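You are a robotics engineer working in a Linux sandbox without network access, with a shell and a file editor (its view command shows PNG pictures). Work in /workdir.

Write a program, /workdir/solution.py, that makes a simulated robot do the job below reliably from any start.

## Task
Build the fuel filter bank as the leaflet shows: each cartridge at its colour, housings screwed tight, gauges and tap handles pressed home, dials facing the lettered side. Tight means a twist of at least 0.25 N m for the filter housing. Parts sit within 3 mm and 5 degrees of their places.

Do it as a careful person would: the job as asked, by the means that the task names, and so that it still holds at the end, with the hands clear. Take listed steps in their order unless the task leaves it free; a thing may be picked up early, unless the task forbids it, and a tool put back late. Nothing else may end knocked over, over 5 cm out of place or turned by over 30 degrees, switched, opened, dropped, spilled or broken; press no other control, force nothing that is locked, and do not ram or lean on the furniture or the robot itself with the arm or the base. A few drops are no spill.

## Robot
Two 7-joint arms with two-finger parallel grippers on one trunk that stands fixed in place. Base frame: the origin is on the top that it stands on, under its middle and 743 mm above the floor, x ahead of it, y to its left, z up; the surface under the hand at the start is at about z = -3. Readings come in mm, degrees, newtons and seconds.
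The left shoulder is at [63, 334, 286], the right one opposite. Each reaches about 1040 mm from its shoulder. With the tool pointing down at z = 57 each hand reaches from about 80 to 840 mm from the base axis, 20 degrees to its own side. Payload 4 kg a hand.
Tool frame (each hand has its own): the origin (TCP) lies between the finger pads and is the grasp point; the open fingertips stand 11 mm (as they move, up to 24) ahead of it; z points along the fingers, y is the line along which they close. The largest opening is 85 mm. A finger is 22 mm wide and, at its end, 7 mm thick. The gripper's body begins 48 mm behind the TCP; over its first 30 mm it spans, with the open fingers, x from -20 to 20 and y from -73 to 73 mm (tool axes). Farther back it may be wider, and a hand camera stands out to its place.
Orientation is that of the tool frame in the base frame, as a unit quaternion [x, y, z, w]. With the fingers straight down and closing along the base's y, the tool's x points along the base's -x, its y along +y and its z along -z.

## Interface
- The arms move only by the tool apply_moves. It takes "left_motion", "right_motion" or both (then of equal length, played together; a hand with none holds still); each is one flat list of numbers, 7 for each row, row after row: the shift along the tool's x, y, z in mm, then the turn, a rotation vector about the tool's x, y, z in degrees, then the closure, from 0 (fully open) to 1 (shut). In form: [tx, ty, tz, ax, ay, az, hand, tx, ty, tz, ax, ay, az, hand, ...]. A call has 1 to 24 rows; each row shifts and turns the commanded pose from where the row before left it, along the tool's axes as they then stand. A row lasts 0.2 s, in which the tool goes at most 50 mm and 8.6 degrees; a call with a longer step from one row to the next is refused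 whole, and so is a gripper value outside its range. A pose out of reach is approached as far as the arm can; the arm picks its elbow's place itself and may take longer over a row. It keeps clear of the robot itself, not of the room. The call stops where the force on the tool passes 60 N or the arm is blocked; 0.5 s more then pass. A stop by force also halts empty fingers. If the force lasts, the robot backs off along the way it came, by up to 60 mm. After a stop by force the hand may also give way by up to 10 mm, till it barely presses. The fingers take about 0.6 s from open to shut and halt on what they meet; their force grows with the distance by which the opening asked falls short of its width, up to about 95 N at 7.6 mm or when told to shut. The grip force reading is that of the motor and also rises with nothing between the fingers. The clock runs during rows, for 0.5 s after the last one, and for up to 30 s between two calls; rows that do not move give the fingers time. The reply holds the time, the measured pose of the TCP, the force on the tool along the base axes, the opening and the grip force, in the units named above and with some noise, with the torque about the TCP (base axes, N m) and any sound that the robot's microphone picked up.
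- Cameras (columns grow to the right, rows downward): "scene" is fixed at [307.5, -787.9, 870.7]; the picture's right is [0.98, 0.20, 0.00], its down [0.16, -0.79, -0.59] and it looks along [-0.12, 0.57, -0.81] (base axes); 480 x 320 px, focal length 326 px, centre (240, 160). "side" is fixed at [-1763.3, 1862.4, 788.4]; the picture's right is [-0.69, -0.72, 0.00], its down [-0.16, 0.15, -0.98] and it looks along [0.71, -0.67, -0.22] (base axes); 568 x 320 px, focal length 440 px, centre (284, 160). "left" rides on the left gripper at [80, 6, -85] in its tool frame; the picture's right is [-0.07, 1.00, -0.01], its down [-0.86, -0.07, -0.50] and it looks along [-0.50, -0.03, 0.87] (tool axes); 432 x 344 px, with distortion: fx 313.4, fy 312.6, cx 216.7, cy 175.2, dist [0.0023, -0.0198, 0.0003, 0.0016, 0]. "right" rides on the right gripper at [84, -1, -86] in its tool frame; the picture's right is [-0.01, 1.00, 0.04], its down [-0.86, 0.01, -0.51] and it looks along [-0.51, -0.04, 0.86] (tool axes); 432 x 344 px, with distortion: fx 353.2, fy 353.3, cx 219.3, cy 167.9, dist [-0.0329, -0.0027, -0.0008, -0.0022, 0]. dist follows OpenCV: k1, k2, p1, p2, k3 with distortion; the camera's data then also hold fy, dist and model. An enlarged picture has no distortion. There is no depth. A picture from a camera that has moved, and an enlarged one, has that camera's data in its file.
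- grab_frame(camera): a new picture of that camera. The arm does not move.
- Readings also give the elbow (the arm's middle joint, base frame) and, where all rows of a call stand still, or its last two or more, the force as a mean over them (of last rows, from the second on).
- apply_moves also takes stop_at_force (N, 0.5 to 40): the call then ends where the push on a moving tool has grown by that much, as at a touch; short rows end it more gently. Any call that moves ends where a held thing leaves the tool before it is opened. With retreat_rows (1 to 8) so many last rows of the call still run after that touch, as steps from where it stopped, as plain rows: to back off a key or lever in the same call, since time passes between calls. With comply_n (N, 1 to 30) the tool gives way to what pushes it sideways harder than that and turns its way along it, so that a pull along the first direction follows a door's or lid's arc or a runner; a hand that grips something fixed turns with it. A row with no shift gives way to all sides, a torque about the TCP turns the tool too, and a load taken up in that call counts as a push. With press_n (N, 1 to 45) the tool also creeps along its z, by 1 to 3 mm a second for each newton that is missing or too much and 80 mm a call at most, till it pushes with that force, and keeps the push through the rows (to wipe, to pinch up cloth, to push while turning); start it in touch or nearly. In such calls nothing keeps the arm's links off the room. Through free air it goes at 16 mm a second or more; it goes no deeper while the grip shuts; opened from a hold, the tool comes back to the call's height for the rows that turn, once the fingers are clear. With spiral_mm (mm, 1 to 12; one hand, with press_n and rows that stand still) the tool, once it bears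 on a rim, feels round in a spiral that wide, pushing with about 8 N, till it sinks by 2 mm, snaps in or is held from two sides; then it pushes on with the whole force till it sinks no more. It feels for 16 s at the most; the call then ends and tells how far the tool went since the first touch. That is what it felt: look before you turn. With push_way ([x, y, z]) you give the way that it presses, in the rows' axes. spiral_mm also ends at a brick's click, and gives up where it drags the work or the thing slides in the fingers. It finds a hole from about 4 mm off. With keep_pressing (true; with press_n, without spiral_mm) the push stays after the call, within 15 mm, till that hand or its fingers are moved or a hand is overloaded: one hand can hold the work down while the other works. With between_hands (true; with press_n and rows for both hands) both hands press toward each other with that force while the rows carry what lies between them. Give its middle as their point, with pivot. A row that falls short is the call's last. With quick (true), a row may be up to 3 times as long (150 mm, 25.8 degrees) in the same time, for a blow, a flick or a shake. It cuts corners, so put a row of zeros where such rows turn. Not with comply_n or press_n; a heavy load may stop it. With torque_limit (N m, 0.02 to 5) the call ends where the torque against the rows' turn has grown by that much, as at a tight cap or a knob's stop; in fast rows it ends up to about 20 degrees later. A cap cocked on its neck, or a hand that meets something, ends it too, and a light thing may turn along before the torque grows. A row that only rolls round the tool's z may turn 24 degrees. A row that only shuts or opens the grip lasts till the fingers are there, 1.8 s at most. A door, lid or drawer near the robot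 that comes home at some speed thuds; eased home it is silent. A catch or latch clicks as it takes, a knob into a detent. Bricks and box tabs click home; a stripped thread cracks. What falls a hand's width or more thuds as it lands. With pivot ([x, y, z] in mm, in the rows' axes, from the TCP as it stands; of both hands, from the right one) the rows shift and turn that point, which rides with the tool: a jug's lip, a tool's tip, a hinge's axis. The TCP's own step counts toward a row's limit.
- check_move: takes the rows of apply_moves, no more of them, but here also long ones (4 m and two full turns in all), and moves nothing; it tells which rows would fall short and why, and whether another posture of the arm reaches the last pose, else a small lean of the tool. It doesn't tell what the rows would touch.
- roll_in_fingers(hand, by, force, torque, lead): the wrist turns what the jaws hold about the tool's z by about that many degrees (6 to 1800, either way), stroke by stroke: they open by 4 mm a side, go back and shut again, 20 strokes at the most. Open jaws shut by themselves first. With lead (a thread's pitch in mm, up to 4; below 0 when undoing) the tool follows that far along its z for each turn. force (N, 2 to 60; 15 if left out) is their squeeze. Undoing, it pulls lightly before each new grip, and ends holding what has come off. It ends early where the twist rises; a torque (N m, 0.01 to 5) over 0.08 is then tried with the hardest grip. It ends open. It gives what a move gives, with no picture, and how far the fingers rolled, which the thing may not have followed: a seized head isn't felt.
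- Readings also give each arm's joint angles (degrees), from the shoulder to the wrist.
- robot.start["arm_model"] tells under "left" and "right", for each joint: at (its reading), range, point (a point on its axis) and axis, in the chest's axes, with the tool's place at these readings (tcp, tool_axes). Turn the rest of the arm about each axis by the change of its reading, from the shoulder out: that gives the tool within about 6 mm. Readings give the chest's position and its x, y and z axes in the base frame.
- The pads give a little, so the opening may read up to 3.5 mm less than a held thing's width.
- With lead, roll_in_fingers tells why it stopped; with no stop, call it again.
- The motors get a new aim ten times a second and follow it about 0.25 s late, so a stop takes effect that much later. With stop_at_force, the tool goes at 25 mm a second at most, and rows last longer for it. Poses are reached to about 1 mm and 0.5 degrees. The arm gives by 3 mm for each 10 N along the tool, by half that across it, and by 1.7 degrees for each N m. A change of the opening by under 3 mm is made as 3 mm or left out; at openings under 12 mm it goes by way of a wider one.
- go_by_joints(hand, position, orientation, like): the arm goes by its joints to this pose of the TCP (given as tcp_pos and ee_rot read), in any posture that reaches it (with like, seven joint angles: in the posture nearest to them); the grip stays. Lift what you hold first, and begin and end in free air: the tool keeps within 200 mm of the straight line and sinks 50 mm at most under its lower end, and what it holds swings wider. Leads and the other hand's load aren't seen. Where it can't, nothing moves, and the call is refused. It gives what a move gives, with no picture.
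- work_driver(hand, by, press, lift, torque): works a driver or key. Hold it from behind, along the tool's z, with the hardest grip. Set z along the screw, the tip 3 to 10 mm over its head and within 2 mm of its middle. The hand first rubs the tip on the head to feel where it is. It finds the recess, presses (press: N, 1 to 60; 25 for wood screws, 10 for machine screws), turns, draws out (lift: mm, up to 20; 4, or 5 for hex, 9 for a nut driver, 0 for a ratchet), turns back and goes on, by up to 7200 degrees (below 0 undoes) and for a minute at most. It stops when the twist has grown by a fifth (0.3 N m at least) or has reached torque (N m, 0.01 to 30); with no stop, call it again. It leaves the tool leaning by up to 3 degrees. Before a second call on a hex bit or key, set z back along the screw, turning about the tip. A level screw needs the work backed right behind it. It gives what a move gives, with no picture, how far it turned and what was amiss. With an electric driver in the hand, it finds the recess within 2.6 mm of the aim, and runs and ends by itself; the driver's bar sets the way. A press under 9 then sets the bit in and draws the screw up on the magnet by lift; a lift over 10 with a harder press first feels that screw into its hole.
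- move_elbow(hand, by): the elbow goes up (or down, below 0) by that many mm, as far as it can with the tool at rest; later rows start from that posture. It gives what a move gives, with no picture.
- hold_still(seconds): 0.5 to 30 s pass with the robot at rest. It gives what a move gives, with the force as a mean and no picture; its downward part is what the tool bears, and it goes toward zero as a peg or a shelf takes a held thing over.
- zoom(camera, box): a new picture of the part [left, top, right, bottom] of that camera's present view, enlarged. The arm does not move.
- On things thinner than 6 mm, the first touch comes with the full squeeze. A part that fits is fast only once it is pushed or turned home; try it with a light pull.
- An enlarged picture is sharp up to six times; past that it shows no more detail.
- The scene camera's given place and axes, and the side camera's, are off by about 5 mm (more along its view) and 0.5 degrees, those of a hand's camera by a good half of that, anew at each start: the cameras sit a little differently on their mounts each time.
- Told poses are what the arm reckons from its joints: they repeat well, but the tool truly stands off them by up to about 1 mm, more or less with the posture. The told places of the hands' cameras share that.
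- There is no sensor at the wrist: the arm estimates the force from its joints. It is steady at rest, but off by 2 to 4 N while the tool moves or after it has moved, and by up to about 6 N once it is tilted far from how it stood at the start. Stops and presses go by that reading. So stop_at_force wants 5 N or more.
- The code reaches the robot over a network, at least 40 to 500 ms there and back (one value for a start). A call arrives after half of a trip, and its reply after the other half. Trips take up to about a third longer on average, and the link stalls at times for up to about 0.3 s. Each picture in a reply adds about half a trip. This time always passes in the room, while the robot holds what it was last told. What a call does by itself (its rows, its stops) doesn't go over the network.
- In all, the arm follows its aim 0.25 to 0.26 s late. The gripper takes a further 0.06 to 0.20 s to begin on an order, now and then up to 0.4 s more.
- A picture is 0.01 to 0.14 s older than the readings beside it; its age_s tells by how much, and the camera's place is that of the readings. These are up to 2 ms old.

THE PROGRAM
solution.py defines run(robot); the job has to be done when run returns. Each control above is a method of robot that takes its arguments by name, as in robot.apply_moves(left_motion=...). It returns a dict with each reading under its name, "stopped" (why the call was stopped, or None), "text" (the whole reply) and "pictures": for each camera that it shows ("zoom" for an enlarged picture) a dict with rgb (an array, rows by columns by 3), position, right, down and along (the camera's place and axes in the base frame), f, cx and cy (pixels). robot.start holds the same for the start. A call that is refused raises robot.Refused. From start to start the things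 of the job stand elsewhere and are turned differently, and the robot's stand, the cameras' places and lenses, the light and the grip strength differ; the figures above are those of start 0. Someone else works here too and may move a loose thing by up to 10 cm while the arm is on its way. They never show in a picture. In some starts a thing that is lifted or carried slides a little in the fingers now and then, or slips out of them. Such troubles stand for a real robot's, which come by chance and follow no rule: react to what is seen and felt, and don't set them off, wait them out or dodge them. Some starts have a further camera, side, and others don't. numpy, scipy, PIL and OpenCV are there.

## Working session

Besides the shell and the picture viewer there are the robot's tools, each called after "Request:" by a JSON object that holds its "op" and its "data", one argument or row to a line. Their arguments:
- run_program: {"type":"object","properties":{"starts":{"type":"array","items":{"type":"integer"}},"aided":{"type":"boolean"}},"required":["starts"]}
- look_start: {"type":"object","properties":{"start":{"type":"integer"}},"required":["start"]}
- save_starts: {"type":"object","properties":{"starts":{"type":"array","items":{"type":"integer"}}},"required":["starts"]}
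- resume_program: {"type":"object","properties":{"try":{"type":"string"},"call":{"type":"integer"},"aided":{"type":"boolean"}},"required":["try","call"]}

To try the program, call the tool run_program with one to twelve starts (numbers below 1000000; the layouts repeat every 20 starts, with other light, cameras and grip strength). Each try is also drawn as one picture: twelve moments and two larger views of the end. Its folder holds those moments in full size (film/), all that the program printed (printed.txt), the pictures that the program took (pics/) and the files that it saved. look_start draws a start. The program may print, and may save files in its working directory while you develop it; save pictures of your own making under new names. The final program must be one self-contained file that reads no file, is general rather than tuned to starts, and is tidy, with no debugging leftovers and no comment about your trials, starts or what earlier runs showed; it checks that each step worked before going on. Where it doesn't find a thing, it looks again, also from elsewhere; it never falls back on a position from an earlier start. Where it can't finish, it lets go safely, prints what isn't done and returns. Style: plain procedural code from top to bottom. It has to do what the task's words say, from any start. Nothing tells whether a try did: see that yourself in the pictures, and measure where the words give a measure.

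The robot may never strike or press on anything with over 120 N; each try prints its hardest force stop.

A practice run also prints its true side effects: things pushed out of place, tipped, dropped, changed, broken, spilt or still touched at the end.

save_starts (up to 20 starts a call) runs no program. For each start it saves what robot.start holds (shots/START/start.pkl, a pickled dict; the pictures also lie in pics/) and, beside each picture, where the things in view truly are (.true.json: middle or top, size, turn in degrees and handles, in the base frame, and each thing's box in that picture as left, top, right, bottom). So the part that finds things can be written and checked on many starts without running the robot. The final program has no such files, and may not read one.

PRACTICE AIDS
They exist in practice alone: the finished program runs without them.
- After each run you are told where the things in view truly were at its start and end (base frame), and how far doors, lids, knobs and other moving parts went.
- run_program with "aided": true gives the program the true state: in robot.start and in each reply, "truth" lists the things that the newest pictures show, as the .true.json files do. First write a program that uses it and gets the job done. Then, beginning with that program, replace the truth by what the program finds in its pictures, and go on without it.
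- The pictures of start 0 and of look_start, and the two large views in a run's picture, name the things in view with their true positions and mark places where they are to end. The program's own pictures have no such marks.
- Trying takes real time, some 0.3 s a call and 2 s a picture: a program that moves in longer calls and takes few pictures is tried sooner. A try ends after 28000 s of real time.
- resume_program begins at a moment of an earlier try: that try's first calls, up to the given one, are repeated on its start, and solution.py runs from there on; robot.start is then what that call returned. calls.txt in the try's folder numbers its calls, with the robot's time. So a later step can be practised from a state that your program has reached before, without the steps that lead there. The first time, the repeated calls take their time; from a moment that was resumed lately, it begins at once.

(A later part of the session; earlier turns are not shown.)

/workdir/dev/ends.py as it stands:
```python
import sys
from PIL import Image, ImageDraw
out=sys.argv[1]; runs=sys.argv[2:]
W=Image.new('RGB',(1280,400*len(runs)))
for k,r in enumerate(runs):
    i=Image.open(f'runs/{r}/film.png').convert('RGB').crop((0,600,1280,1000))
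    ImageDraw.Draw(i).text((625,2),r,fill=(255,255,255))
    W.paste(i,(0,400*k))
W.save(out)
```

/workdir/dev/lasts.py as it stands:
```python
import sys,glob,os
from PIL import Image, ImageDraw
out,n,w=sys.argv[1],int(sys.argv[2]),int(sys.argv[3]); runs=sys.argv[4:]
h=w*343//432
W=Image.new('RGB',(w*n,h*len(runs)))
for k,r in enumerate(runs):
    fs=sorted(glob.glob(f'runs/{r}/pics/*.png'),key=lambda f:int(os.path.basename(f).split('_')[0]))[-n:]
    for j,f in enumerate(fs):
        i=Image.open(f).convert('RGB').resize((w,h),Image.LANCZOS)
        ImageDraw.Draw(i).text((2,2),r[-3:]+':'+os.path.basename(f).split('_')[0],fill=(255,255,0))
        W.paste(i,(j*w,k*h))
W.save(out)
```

View /tmp/a.png

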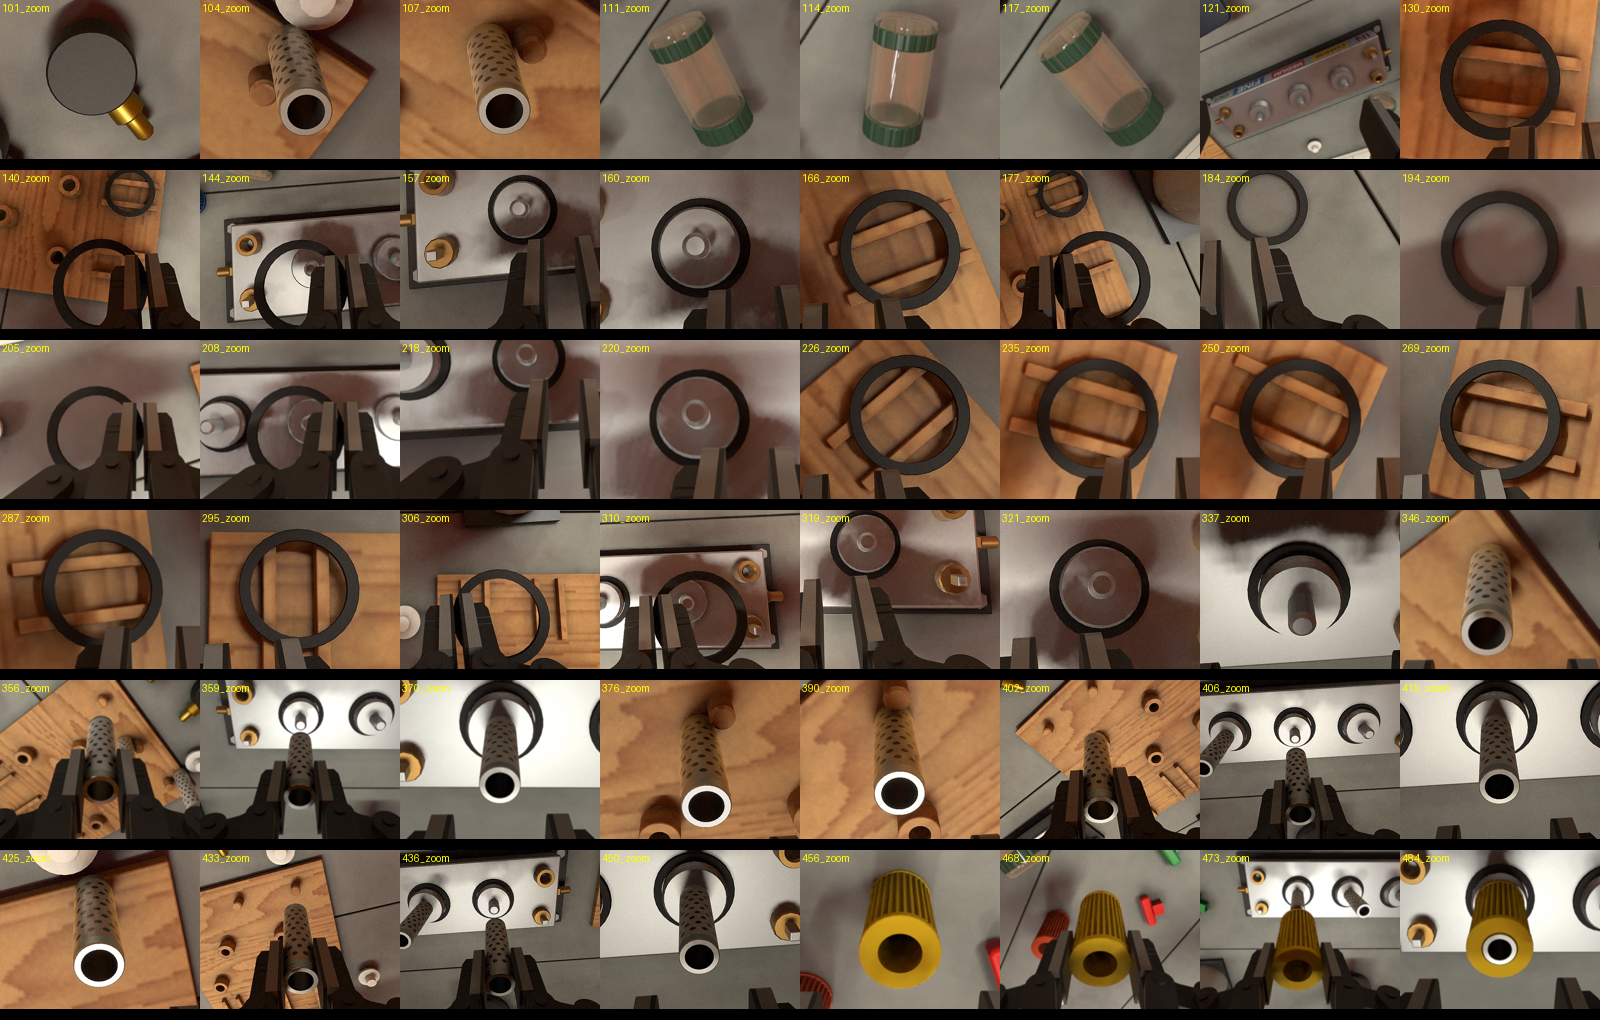

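Request:
{"op": "run_program", "data": {
  "starts": [247,248,249,250,251,252,253,254]
}}

```text
start 247: the program ran to its end; ended at 2347 s after 1060 calls; force stops 0; side effects: none; picture: runs/064_start247/film.png
truly, at the start (base frame, mm): seal ring middle [191.0, -311.0, 21.0], turned -77.0 degrees; core tube middle [386.0, -273.0, 47.0], turned -178.0 degrees; coarse cartridge middle [235.0, 350.0, 36.0], turned -157.0 degrees; end plug middle [158.0, -254.0, 14.0], turned 69.0 degrees; seal ring middle [219.0, -382.0, 21.0], turned -67.0 degrees; core tube middle [421.0, -327.0, 47.0], turned -35.0 degrees; medium cartridge middle [340.0, 239.0, 36.0], turned -108.0 degrees; end plug middle [209.0, -106.0, 14.0], turned -133.0 degrees; seal ring middle [244.0, -465.0, 21.0], turned -52.0 degrees; core tube middle [410.0, -404.0, 47.0], turned 23.0 degrees; fine cartridge middle [329.0, 319.0, 36.0], turned -46.0 degrees; end plug middle [410.0, -165.0, 14.0], turned 152.0 degrees; filter housing middle [225.0, 483.0, 26.0], turned -82.0 degrees; filter housing middle [447.0, 436.0, 26.0], turned -146.0 degrees; filter housing middle [418.0, 129.0, 26.0], turned 44.0 degrees; pressure gauge middle [560.0, -278.0, 10.0], turned 137.0 degrees
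truly, at the end (base frame, mm): seal ring middle [291.0, 5.0, 39.0], turned 46.0 degrees; core tube middle [284.0, 89.0, 90.0], turned -101.0 degrees; coarse cartridge middle [283.0, 89.0, 90.0], turned -114.0 degrees; end plug middle [299.0, -80.0, 128.0], turned 89.0 degrees; seal ring middle [283.0, 89.0, 39.0], turned 78.0 degrees; core tube middle [291.0, 4.0, 90.0], turned 75.0 degrees; medium cartridge middle [292.0, 5.0, 90.0], turned -64.0 degrees; end plug middle [284.0, 89.0, 128.0], turned -78.0 degrees; seal ring middle [300.0, -80.0, 39.0], turned 80.0 degrees; core tube middle [299.0, -80.0, 90.0], turned 151.0 degrees; fine cartridge middle [299.0, -80.0, 90.0], turned 9.0 degrees; end plug middle [291.0, 5.0, 128.0], turned -120.0 degrees; filter housing middle [299.0, -80.0, 96.0], turned 105.0 degrees; filter housing middle [291.0, 5.0, 96.0], turned 117.0 degrees; filter housing middle [283.0, 89.0, 96.0], turned 130.0 degrees; pressure gauge middle [304.0, 155.0, 75.0], turned -85.0 degrees
The filter bank is built.

start 248: the program ran to its end; ended at 2473 s after 1062 calls; force stops 0; side effects: none; picture: runs/064_start248/film.png
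truly, at the start (base frame, mm): seal ring middle [178.0, -240.0, 15.0], turned -74.0 degrees; core tube middle [344.0, -198.0, 40.0], turned -48.0 degrees; coarse cartridge middle [154.0, 498.0, 30.0], turned -96.0 degrees; end plug middle [458.0, -442.0, 9.0], turned -36.0 degrees; seal ring middle [200.0, -307.0, 15.0], turned -60.0 degrees; core tube middle [361.0, -259.0, 40.0], turned -143.0 degrees; medium cartridge middle [353.0, 344.0, 30.0], turned 176.0 degrees; end plug middle [283.0, -418.0, 9.0], turned 42.0 degrees; seal ring middle [223.0, -384.0, 15.0], turned -78.0 degrees; core tube middle [402.0, -330.0, 40.0], turned -4.0 degrees; fine cartridge middle [411.0, 218.0, 30.0], turned 94.0 degrees; end plug middle [446.0, -39.0, 9.0], turned -114.0 degrees; filter housing middle [467.0, 454.0, 48.0], turned -82.0 degrees; filter housing middle [489.0, 258.0, 20.0], turned 86.0 degrees; filter housing middle [394.0, 104.0, 20.0], turned 83.0 degrees; pressure gauge middle [513.0, -307.0, 5.0], turned 22.0 degrees
truly, at the end (base frame, mm): seal ring middle [295.0, -16.0, 33.0], turned -79.0 degrees; core tube middle [306.0, 148.0, 82.0], turned -104.0 degrees; coarse cartridge middle [306.0, 148.0, 82.0], turned -150.0 degrees; end plug middle [300.0, 66.0, 118.0], turned -20.0 degrees; seal ring middle [300.0, 67.0, 33.0], turned 55.0 degrees; core tube middle [300.0, 66.0, 82.0], turned 173.0 degrees; medium cartridge middle [300.0, 66.0, 82.0], turned -180.0 degrees; end plug middle [295.0, -16.0, 118.0], turned 98.0 degrees; seal ring middle [306.0, 147.0, 33.0], turned 60.0 degrees; core tube middle [295.0, -16.0, 82.0], turned 69.0 degrees; fine cartridge middle [296.0, -16.0, 82.0], turned 141.0 degrees; end plug middle [306.0, 148.0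, 118.0], turned -28.0 degrees; filter housing middle [306.0, 148.0, 88.0], turned 94.0 degrees; filter housing middle [300.0, 66.0, 88.0], turned 52.0 degrees; filter housing middle [295.0, -16.0, 88.0], turned -154.0 degrees; pressure gauge middle [335.0, 207.0, 67.0], turned -93.0 degrees
The filter bank is built.

start 249: the program ran to its end; ended at 2297 s after 1062 calls; force stops 0; side effects: none; picture: runs/064_start249/film.png
truly, at the start (base frame, mm): seal ring middle [251.0, -248.0, 11.0], turned 82.0 degrees; core tube middle [407.0, -296.0, 34.0], turned 134.0 degrees; coarse cartridge middle [238.0, 532.0, 25.0], turned 3.0 degrees; end plug middle [124.0, -139.0, 5.0], turned 158.0 degrees; seal ring middle [234.0, -314.0, 11.0], turned -96.0 degrees; core tube middle [405.0, -371.0, 34.0], turned 21.0 degrees; medium cartridge middle [315.0, 244.0, 25.0], turned -162.0 degrees; end plug middle [185.0, -129.0, 5.0], turned 148.0 degrees; seal ring middle [213.0, -381.0, 11.0], turned -95.0 degrees; core tube middle [360.0, -411.0, 34.0], turned -137.0 degrees; fine cartridge middle [178.0, 242.0, 25.0], turned -11.0 degrees; end plug middle [327.0, -185.0, 5.0], turned -61.0 degrees; filter housing middle [361.0, 402.0, 16.0], turned 88.0 degrees; filter housing middle [467.0, 301.0, 16.0], turned 9.0 degrees; filter housing middle [416.0, 233.0, 42.0], turned -98.0 degrees; pressure gauge middle [408.0, -210.0, 2.0], turned -128.0 degrees
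truly, at the end (base frame, mm): seal ring middle [265.0, 91.0, 28.0], turned 160.0 degrees; core tube middle [265.0, 91.0, 73.0], turned -116.0 degrees; coarse cartridge middle [265.0, 91.0, 73.0], turned -12.0 degrees; end plug middle [254.0, -60.0, 107.0], turned -141.0 degrees; seal ring middle [260.0, 15.0, 28.0], turned 8.0 degrees; core tube middle [259.0, 16.0, 73.0], turned 122.0 degrees; medium cartridge middle [260.0, 16.0, 73.0], turned -147.0 degrees; end plug middle [265.0, 90.0, 107.0], turned 140.0 degrees; seal ring middle [255.0, -60.0, 28.0], turned 17.0 degrees; core tube middle [254.0, -60.0, 73.0], turned -40.0 degrees; fine cartridge middle [254.0, -60.0, 73.0], turned -8.0 degrees; end plug middle [260.0, 16.0, 107.0], turned -10.0 degrees; filter housing middle [259.0, 16.0, 78.0], turned -171.0 degrees; filter housing middle [254.0, -60.0, 78.0], turned -172.0 degrees; filter housing middle [265.0, 91.0, 78.0], turned 157.0 degrees; pressure gauge middle [293.0, 146.0, 59.0], turned -94.0 degrees
Setback with a tube: a part is no longer where it was.
Setback with a gauge: a part lies otherwise than it seemed.
The filter bank is built.

start 250: the program ran to its end; ended at 2047 s after 1057 calls; force stops 0; side effects: none; picture: runs/064_start250/film.png
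truly, at the start (base frame, mm): seal ring middle [192.0, -142.0, 19.0], turned 109.0 degrees; core tube middle [366.0, -134.0, 44.0], turned 87.0 degrees; coarse cartridge middle [219.0, 487.0, 34.0], turned 16.0 degrees; end plug middle [355.0, -265.0, 23.0], turned 139.0 degrees; seal ring middle [207.0, -210.0, 19.0], turned -77.0 degrees; core tube middle [371.0, -200.0, 44.0], turned 161.0 degrees; medium cartridge middle [359.0, 334.0, 34.0], turned -3.0 degrees; end plug middle [400.0, 130.0, 13.0], turned -72.0 degrees; seal ring middle [215.0, -290.0, 19.0], turned 83.0 degrees; core tube middle [394.0, -288.0, 44.0], turned 47.0 degrees; fine cartridge middle [356.0, 465.0, 34.0], turned -59.0 degrees; end plug middle [428.0, -7.0, 13.0], turned 18.0 degrees; filter housing middle [348.0, 560.0, 25.0], turned 51.0 degrees; filter housing middle [486.0, 469.0, 25.0], turned -30.0 degrees; filter housing middle [396.0, 216.0, 25.0], turned 48.0 degrees; pressure gauge middle [424.0, -163.0, 16.0], turned 84.0 degrees
truly, at the end (base frame, mm): seal ring middle [260.0, 73.0, 37.0], turned -178.0 degrees; core tube middle [249.0, 235.0, 86.0], turned 174.0 degrees; coarse cartridge middle [249.0, 235.0, 86.0], turned 11.0 degrees; end plug middle [261.0, 73.0, 122.0], turned -169.0 degrees; seal ring middle [248.0, 235.0, 37.0], turned 10.0 degrees; core tube middle [255.0, 154.0, 86.0], turned -152.0 degrees; medium cartridge middle [255.0, 154.0, 86.0], turned -69.0 degrees; end plug middle [255.0, 154.0, 122.0], turned -16.0 degrees; seal ring middle [255.0, 154.0, 37.0], turned -164.0 degrees; core tube middle [260.0, 73.0, 86.0], turned 113.0 degrees; fine cartridge middle [261.0, 73.0, 86.0], turned 149.0 degrees; end plug middle [249.0, 235.0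, 122.0], turned 67.0 degrees; filter housing middle [255.0, 154.0, 92.0], turned 7.0 degrees; filter housing middle [261.0, 73.0, 92.0], turned -7.0 degrees; filter housing middle [249.0, 235.0, 92.0], turned 7.0 degrees; pressure gauge middle [270.0, 297.0, 71.0], turned -86.0 degrees
The filter bank is built.

start 251: the program ran to its end; ended at 2328 s after 1076 calls; force stops 0; side effects: none; picture: runs/064_start251/film.png
truly, at the start (base frame, mm): seal ring middle [109.0, -652.0, 13.0], turned -56.0 degrees; core tube middle [253.0, -553.0, 38.0], turned -125.0 degrees; coarse cartridge middle [398.0, -213.0, 28.0], turned -132.0 degrees; end plug middle [327.0, -302.0, 7.0], turned 66.0 degrees; seal ring middle [137.0, -724.0, 13.0], turned -76.0 degrees; core tube middle [320.0, -645.0, 38.0], turned 137.0 degrees; medium cartridge middle [271.0, 130.0, 28.0], turned 37.0 degrees; end plug middle [223.0, -538.0, 7.0], turned 33.0 degrees; seal ring middle [171.0, -787.0, 13.0], turned 94.0 degrees; core tube middle [329.0, -726.0, 38.0], turned 177.0 degrees; fine cartridge middle [236.0, 1.0, 28.0], turned -34.0 degrees; end plug middle [429.0, -832.0, 7.0], turned -97.0 degrees; filter housing middle [435.0, 118.0, 19.0], turned 21.0 degrees; filter housing middle [386.0, 17.0, 19.0], turned 178.0 degrees; filter housing middle [439.0, -92.0, 19.0], turned 17.0 degrees; pressure gauge middle [490.0, -654.0, 3.0], turned 157.0 degrees
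truly, at the end (base frame, mm): seal ring middle [265.0, -421.0, 31.0], turned -93.0 degrees; core tube middle [265.0, -422.0, 79.0], turned -118.0 degrees; coarse cartridge middle [262.0, -261.0, 79.0], turned -121.0 degrees; end plug middle [265.0, -422.0, 115.0], turned 72.0 degrees; seal ring middle [263.0, -341.0, 31.0], turned 20.0 degrees; core tube middle [264.0, -341.0, 79.0], turned 129.0 degrees; medium cartridge middle [264.0, -341.0, 79.0], turned 38.0 degrees; end plug middle [264.0, -342.0, 115.0], turned 112.0 degrees; seal ring middle [262.0, -260.0, 31.0], turned -165.0 degrees; core tube middle [262.0, -261.0, 79.0], turned 145.0 degrees; fine cartridge middle [264.0, -422.0, 79.0], turned -36.0 degrees; end plug middle [262.0, -260.0, 115.0], turned 47.0 degrees; filter housing middle [263.0, -341.0, 85.0], turned 38.0 degrees; filter housing middle [262.0, -260.0, 85.0], turned 39.0 degrees; filter housing middle [265.0, -422.0, 85.0], turned 15.0 degrees; pressure gauge middle [292.0, -481.0, 65.0], turned -88.0 degrees
The filter bank is built.

start 252: the program ran to its end; ended at 2273 s after 1085 calls; force stops 0; side effects: none; picture: runs/064_start252/film.png
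truly, at the start (base frame, mm): seal ring middle [300.0, -302.0, 19.0], turned -103.0 degrees; core tube middle [494.0, -316.0, 42.0], turned -72.0 degrees; coarse cartridge middle [343.0, 211.0, 33.0], turned -43.0 degrees; end plug middle [191.0, -212.0, 12.0], turned -22.0 degrees; seal ring middle [297.0, -378.0, 19.0], turned 76.0 degrees; core tube middle [479.0, -377.0, 42.0], turned 139.0 degrees; medium cartridge middle [250.0, 341.0, 33.0], turned 99.0 degrees; end plug middle [187.0, -306.0, 12.0], turned -52.0 degrees; seal ring middle [286.0, -446.0, 19.0], turned 72.0 degrees; core tube middle [454.0, -448.0, 42.0], turned -144.0 degrees; fine cartridge middle [360.0, 274.0, 33.0], turned 154.0 degrees; end plug middle [467.0, -246.0, 12.0], turned -102.0 degrees; filter housing middle [521.0, 397.0, 24.0], turned -51.0 degrees; filter housing middle [450.0, 251.0, 24.0], turned -138.0 degrees; filter housing middle [379.0, 114.0, 24.0], turned -117.0 degrees; pressure gauge middle [425.0, -284.0, 19.0], turned -64.0 degrees
truly, at the end (base frame, mm): seal ring middle [280.0, 3.0, 36.0], turned -39.0 degrees; core tube middle [280.0, 3.0, 82.0], turned 5.0 degrees; coarse cartridge middle [281.0, 3.0, 82.0], turned 5.0 degrees; end plug middle [288.0, -75.0, 117.0], turned 22.0 degrees; seal ring middle [287.0, -75.0, 36.0], turned 124.0 degrees; core tube middle [287.0, -75.0, 82.0], turned -104.0 degrees; medium cartridge middle [288.0, -75.0, 82.0], turned 148.0 degrees; end plug middle [294.0, -153.0, 117.0], turned -8.0 degrees; seal ring middle [294.0, -153.0, 36.0], turned 123.0 degrees; core tube middle [294.0, -153.0, 82.0], turned -8.0 degrees; fine cartridge middle [294.0, -153.0, 82.0], turned -154.0 degrees; end plug middle [281.0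, 4.0, 117.0], turned -8.0 degrees; filter housing middle [294.0, -152.0, 88.0], turned 165.0 degrees; filter housing middle [280.0, 3.0, 88.0], turned 160.0 degrees; filter housing middle [287.0, -75.0, 88.0], turned 160.0 degrees; pressure gauge middle [300.0, 63.0, 68.0], turned -85.0 degrees
Setback with a tube: a part is no longer where it was.
The filter bank is built.

start 253: the program ran to its end; ended at 2292 s after 1170 calls; force stops 0; side effects: none; picture: runs/064_start253/film.png
truly, at the start (base frame, mm): seal ring middle [235.0, -239.0, 12.0], turned -88.0 degrees; core tube middle [414.0, -253.0, 35.0], turned -92.0 degrees; coarse cartridge middle [176.0, 146.0, 26.0], turned -87.0 degrees; end plug middle [178.0, -26.0, 6.0], turned 102.0 degrees; seal ring middle [230.0, -303.0, 12.0], turned 87.0 degrees; core tube middle [422.0, -314.0, 35.0], turned 5.0 degrees; medium cartridge middle [378.0, 212.0, 26.0], turned 118.0 degrees; end plug middle [154.0, -404.0, 6.0], turned -154.0 degrees; seal ring middle [221.0, -379.0, 12.0], turned 61.0 degrees; core tube middle [405.0, -370.0, 35.0], turned -128.0 degrees; fine cartridge middle [270.0, 312.0, 26.0], turned -72.0 degrees; end plug middle [136.0, -180.0, 6.0], turned 126.0 degrees; filter housing middle [441.0, 402.0, 17.0], turned -149.0 degrees; filter housing middle [423.0, 277.0, 17.0], turned -64.0 degrees; filter housing middle [409.0, 126.0, 17.0], turned -131.0 degrees; pressure gauge middle [359.0, -317.0, 12.0], turned -125.0 degrees
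truly, at the end (base frame, mm): seal ring middle [275.0, 71.0, 29.0], turned -22.0 degrees; core tube middle [276.0, -5.0, 75.0], turned 2.0 degrees; coarse cartridge middle [275.0, 71.0, 75.0], turned -65.0 degrees; end plug middle [276.0, -6.0, 109.0], turned 158.0 degrees; seal ring middle [276.0, -6.0, 29.0], turned 138.0 degrees; core tube middle [274.0, 71.0, 75.0], turned 22.0 degrees; medium cartridge middle [276.0, -5.0, 75.0], turned 148.0 degrees; end plug middle [278.0, -83.0, 109.0], turned 176.0 degrees; seal ring middle [277.0, -82.0, 29.0], turned 110.0 degrees; core tube middle [278.0, -83.0, 75.0], turned -23.0 degrees; fine cartridge middle [278.0, -83.0, 75.0], turned -169.0 degrees; end plug middle [274.0, 71.0, 109.0], turned -159.0 degrees; filter housing middle [274.0, 71.0, 80.0], turned 141.0 degrees; filter housing middle [276.0, -5.0, 80.0], turned 150.0 degrees; filter housing middle [278.0, -82.0, 80.0], turned 112.0 degrees; pressure gauge middle [303.0, -139.0, 61.0], turned -90.0 degrees
The filter bank is built.

start 254: the program ran to its end; ended at 2216 s after 1055 calls; force stops 0; side effects: none; picture: runs/064_start254/film.png
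truly, at the start (base frame, mm): seal ring middle [298.0, -382.0, 13.0], turned -86.0 degrees; core tube middle [510.0, -373.0, 39.0], turned -1.0 degrees; coarse cartridge middle [196.0, 161.0, 28.0], turned -61.0 degrees; end plug middle [156.0, -351.0, 6.0], turned 101.0 degrees; seal ring middle [303.0, -460.0, 13.0], turned 88.0 degrees; core tube middle [486.0, -440.0, 39.0], turned -1.0 degrees; medium cartridge middle [191.0, -8.0, 28.0], turned 159.0 degrees; end plug middle [368.0, -151.0, 6.0], turned -6.0 degrees; seal ring middle [312.0, -540.0, 13.0], turned -90.0 degrees; core tube middle [516.0, -538.0, 39.0], turned 101.0 degrees; fine cartridge middle [286.0, 381.0, 28.0], turned 81.0 degrees; end plug middle [497.0, -327.0, 16.0], turned 74.0 degrees; filter housing middle [420.0, 325.0, 18.0], turned -23.0 degrees; filter housing middle [363.0, 188.0, 18.0], turned -38.0 degrees; filter housing middle [364.0, 36.0, 18.0], turned 86.0 degrees; pressure gauge middle [554.0, -368.0, 2.0], turned 132.0 degrees
truly, at the end (base frame, mm): seal ring middle [274.0, -9.0, 31.0], turned 13.0 degrees; core tube middle [275.0, -9.0, 82.0], turned 12.0 degrees; coarse cartridge middle [275.0, -8.0, 82.0], turned -24.0 degrees; end plug middle [283.0, -180.0, 120.0], turned 108.0 degrees; seal ring middle [279.0, -94.0, 31.0], turned 139.0 degrees; core tube middle [279.0, -94.0, 82.0], turned 126.0 degrees; medium cartridge middle [279.0, -94.0, 82.0], turned -157.0 degrees; end plug middle [275.0, -8.0, 120.0], turned 34.0 degrees; seal ring middle [283.0, -180.0, 31.0], turned -35.0 degrees; core tube middle [283.0, -179.0, 82.0], turned -124.0 degrees; fine cartridge middle [283.0, -179.0, 82.0], turned 75.0 degrees; end plug middle [280.0, -93.0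, 120.0], turned 170.0 degrees; filter housing middle [279.0, -94.0, 88.0], turned 53.0 degrees; filter housing middle [274.0, -9.0, 88.0], turned 47.0 degrees; filter housing middle [283.0, -179.0, 88.0], turned 22.0 degrees; pressure gauge middle [298.0, 55.0, 67.0], turned -86.0 degrees
The filter bank is built.
```

```bash
cd /workdir
python3 dev/ends.py /tmp/e1.png 064_start247 064_start248 064_start249 064_start250 && python3 dev/ends.py /tmp/e2.png 064_start251 064_start252 064_start253 064_start254 && python3 dev/lasts.py /tmp/l.png 3 220 064_start247 064_start248 064_start249 064_start250 064_start251 064_start252 064_start253 064_start254
cmp solution.py dev/solution_063.py && echo "solution.py = tested file"; grep -nE "\bopen\(|pickle|truth|\blog\(\"|note(_part)?\(|imwrite|\.save\(" solution.py; grep -n "^import\|^from" solution.py
```

```text
solution.py = tested file
5:import contextlib
6:import functools
7:import itertools
9:import cv2
10:import numpy as np
11:from scipy.spatial.transform import Rotation
```

View /tmp/e1.png

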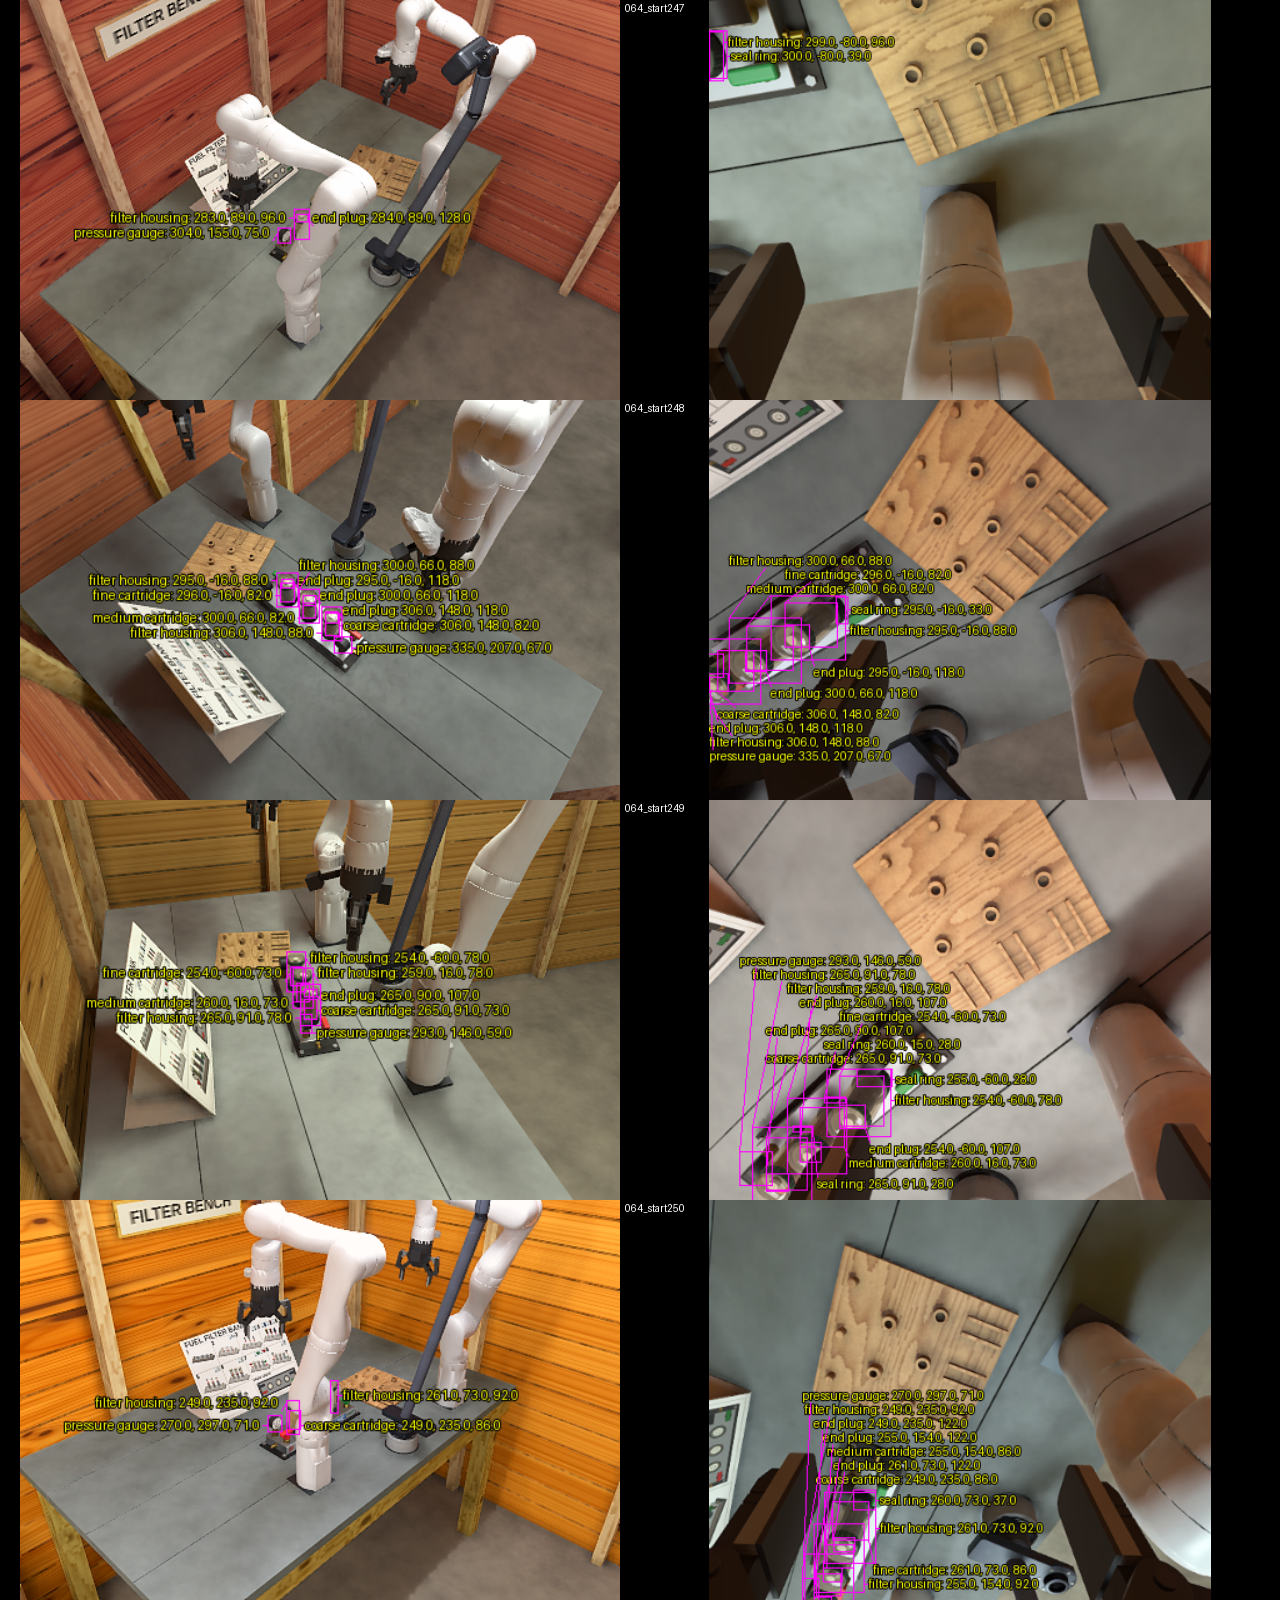

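View /tmp/e2.png

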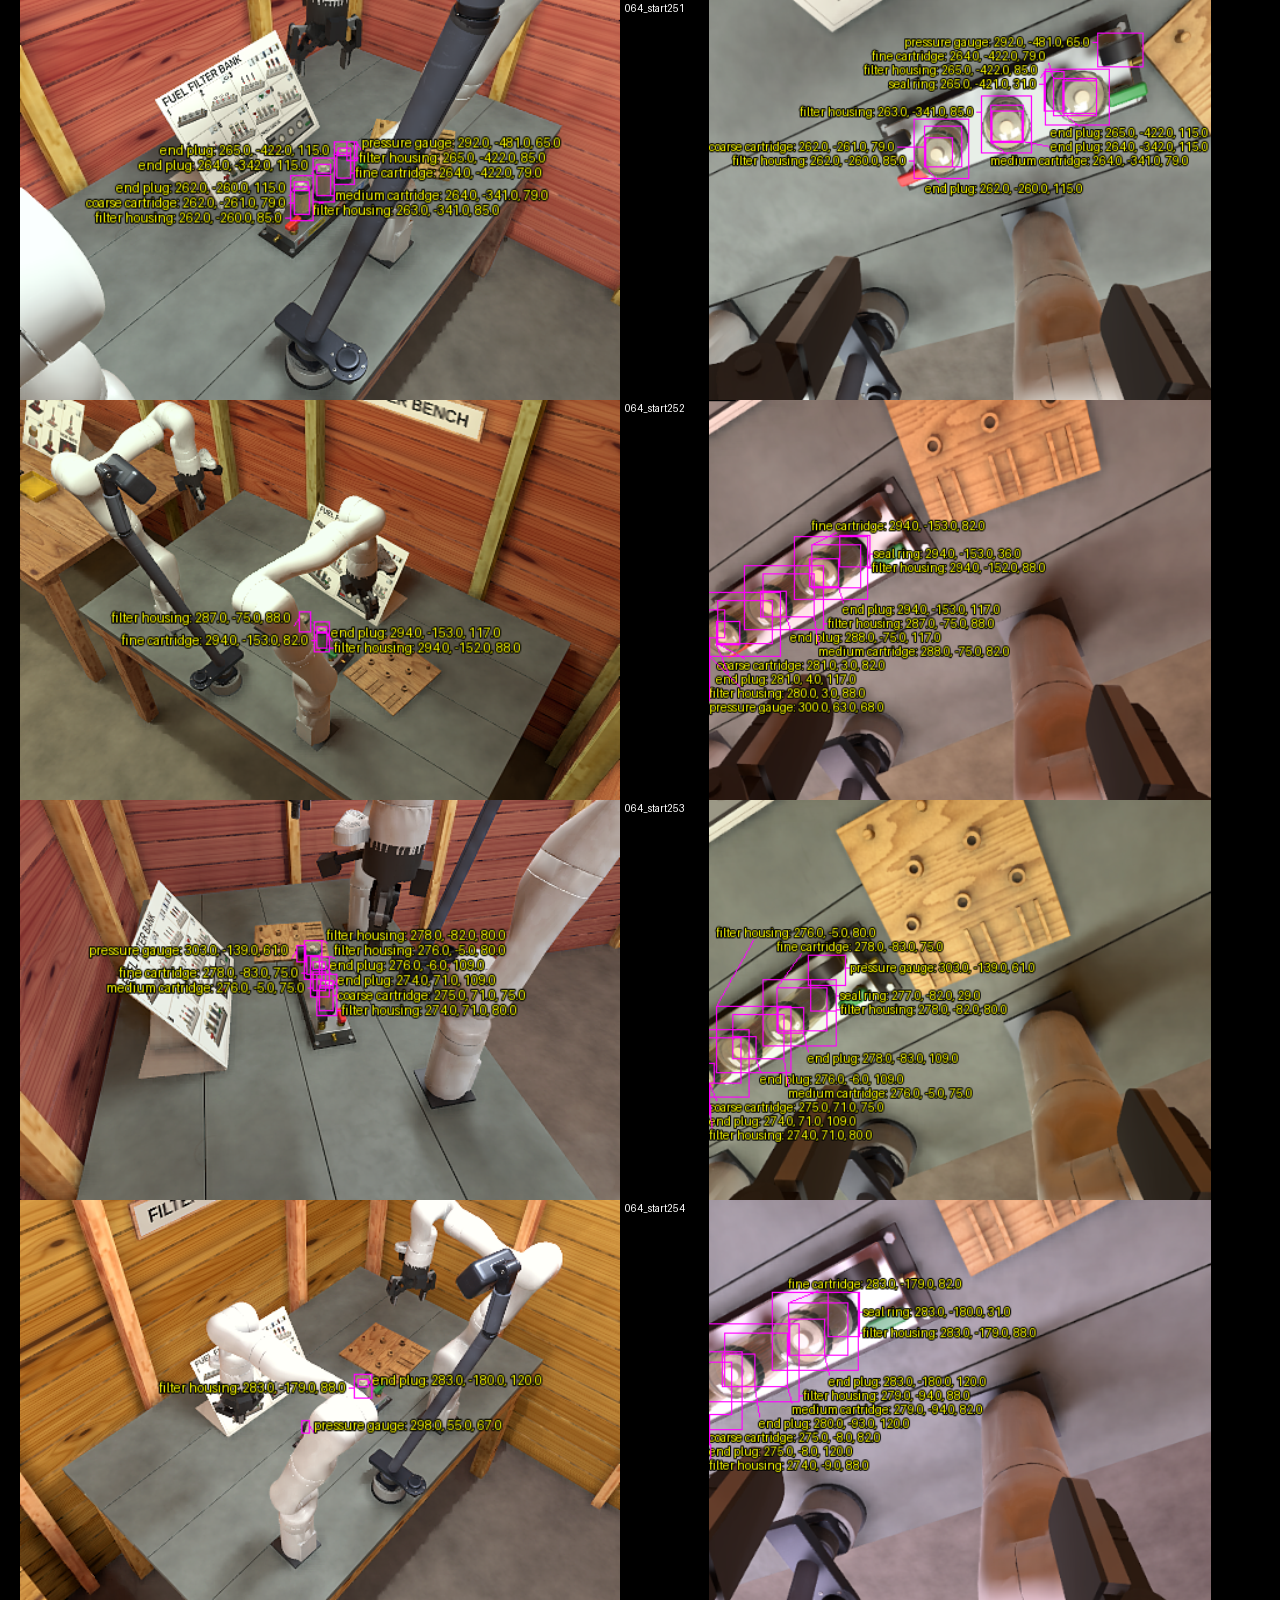

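View /tmp/l.png

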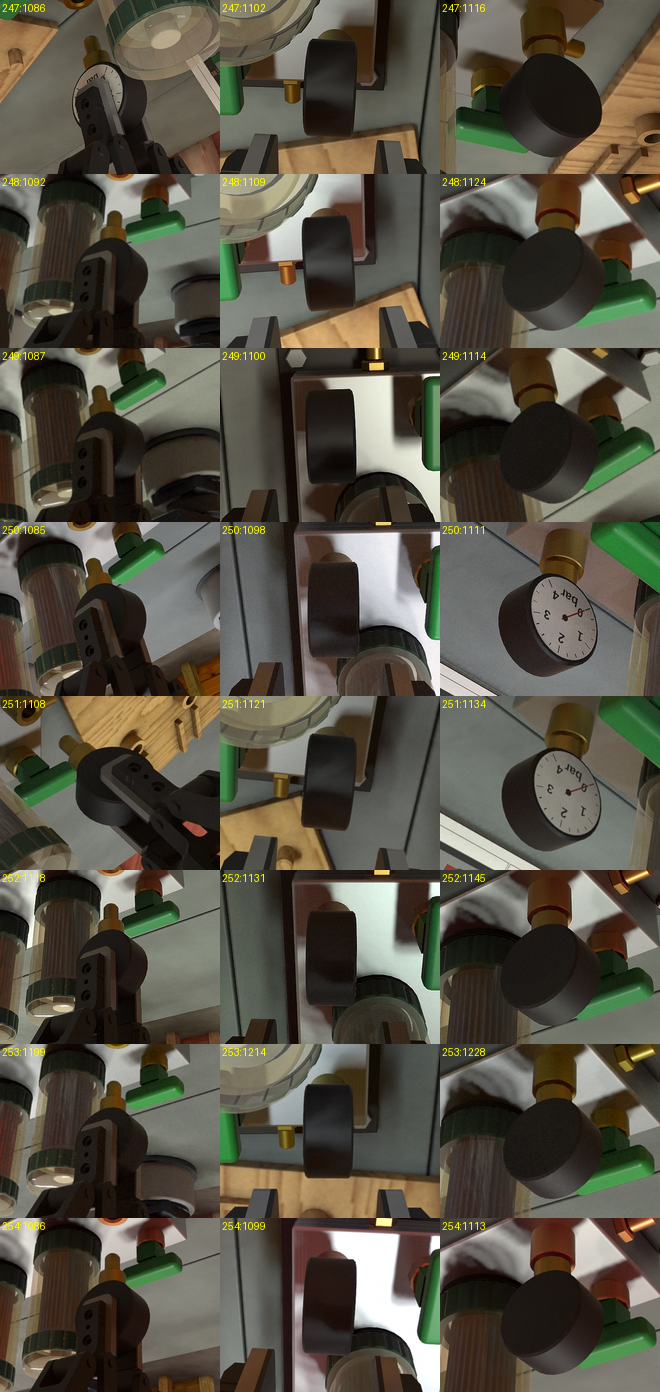

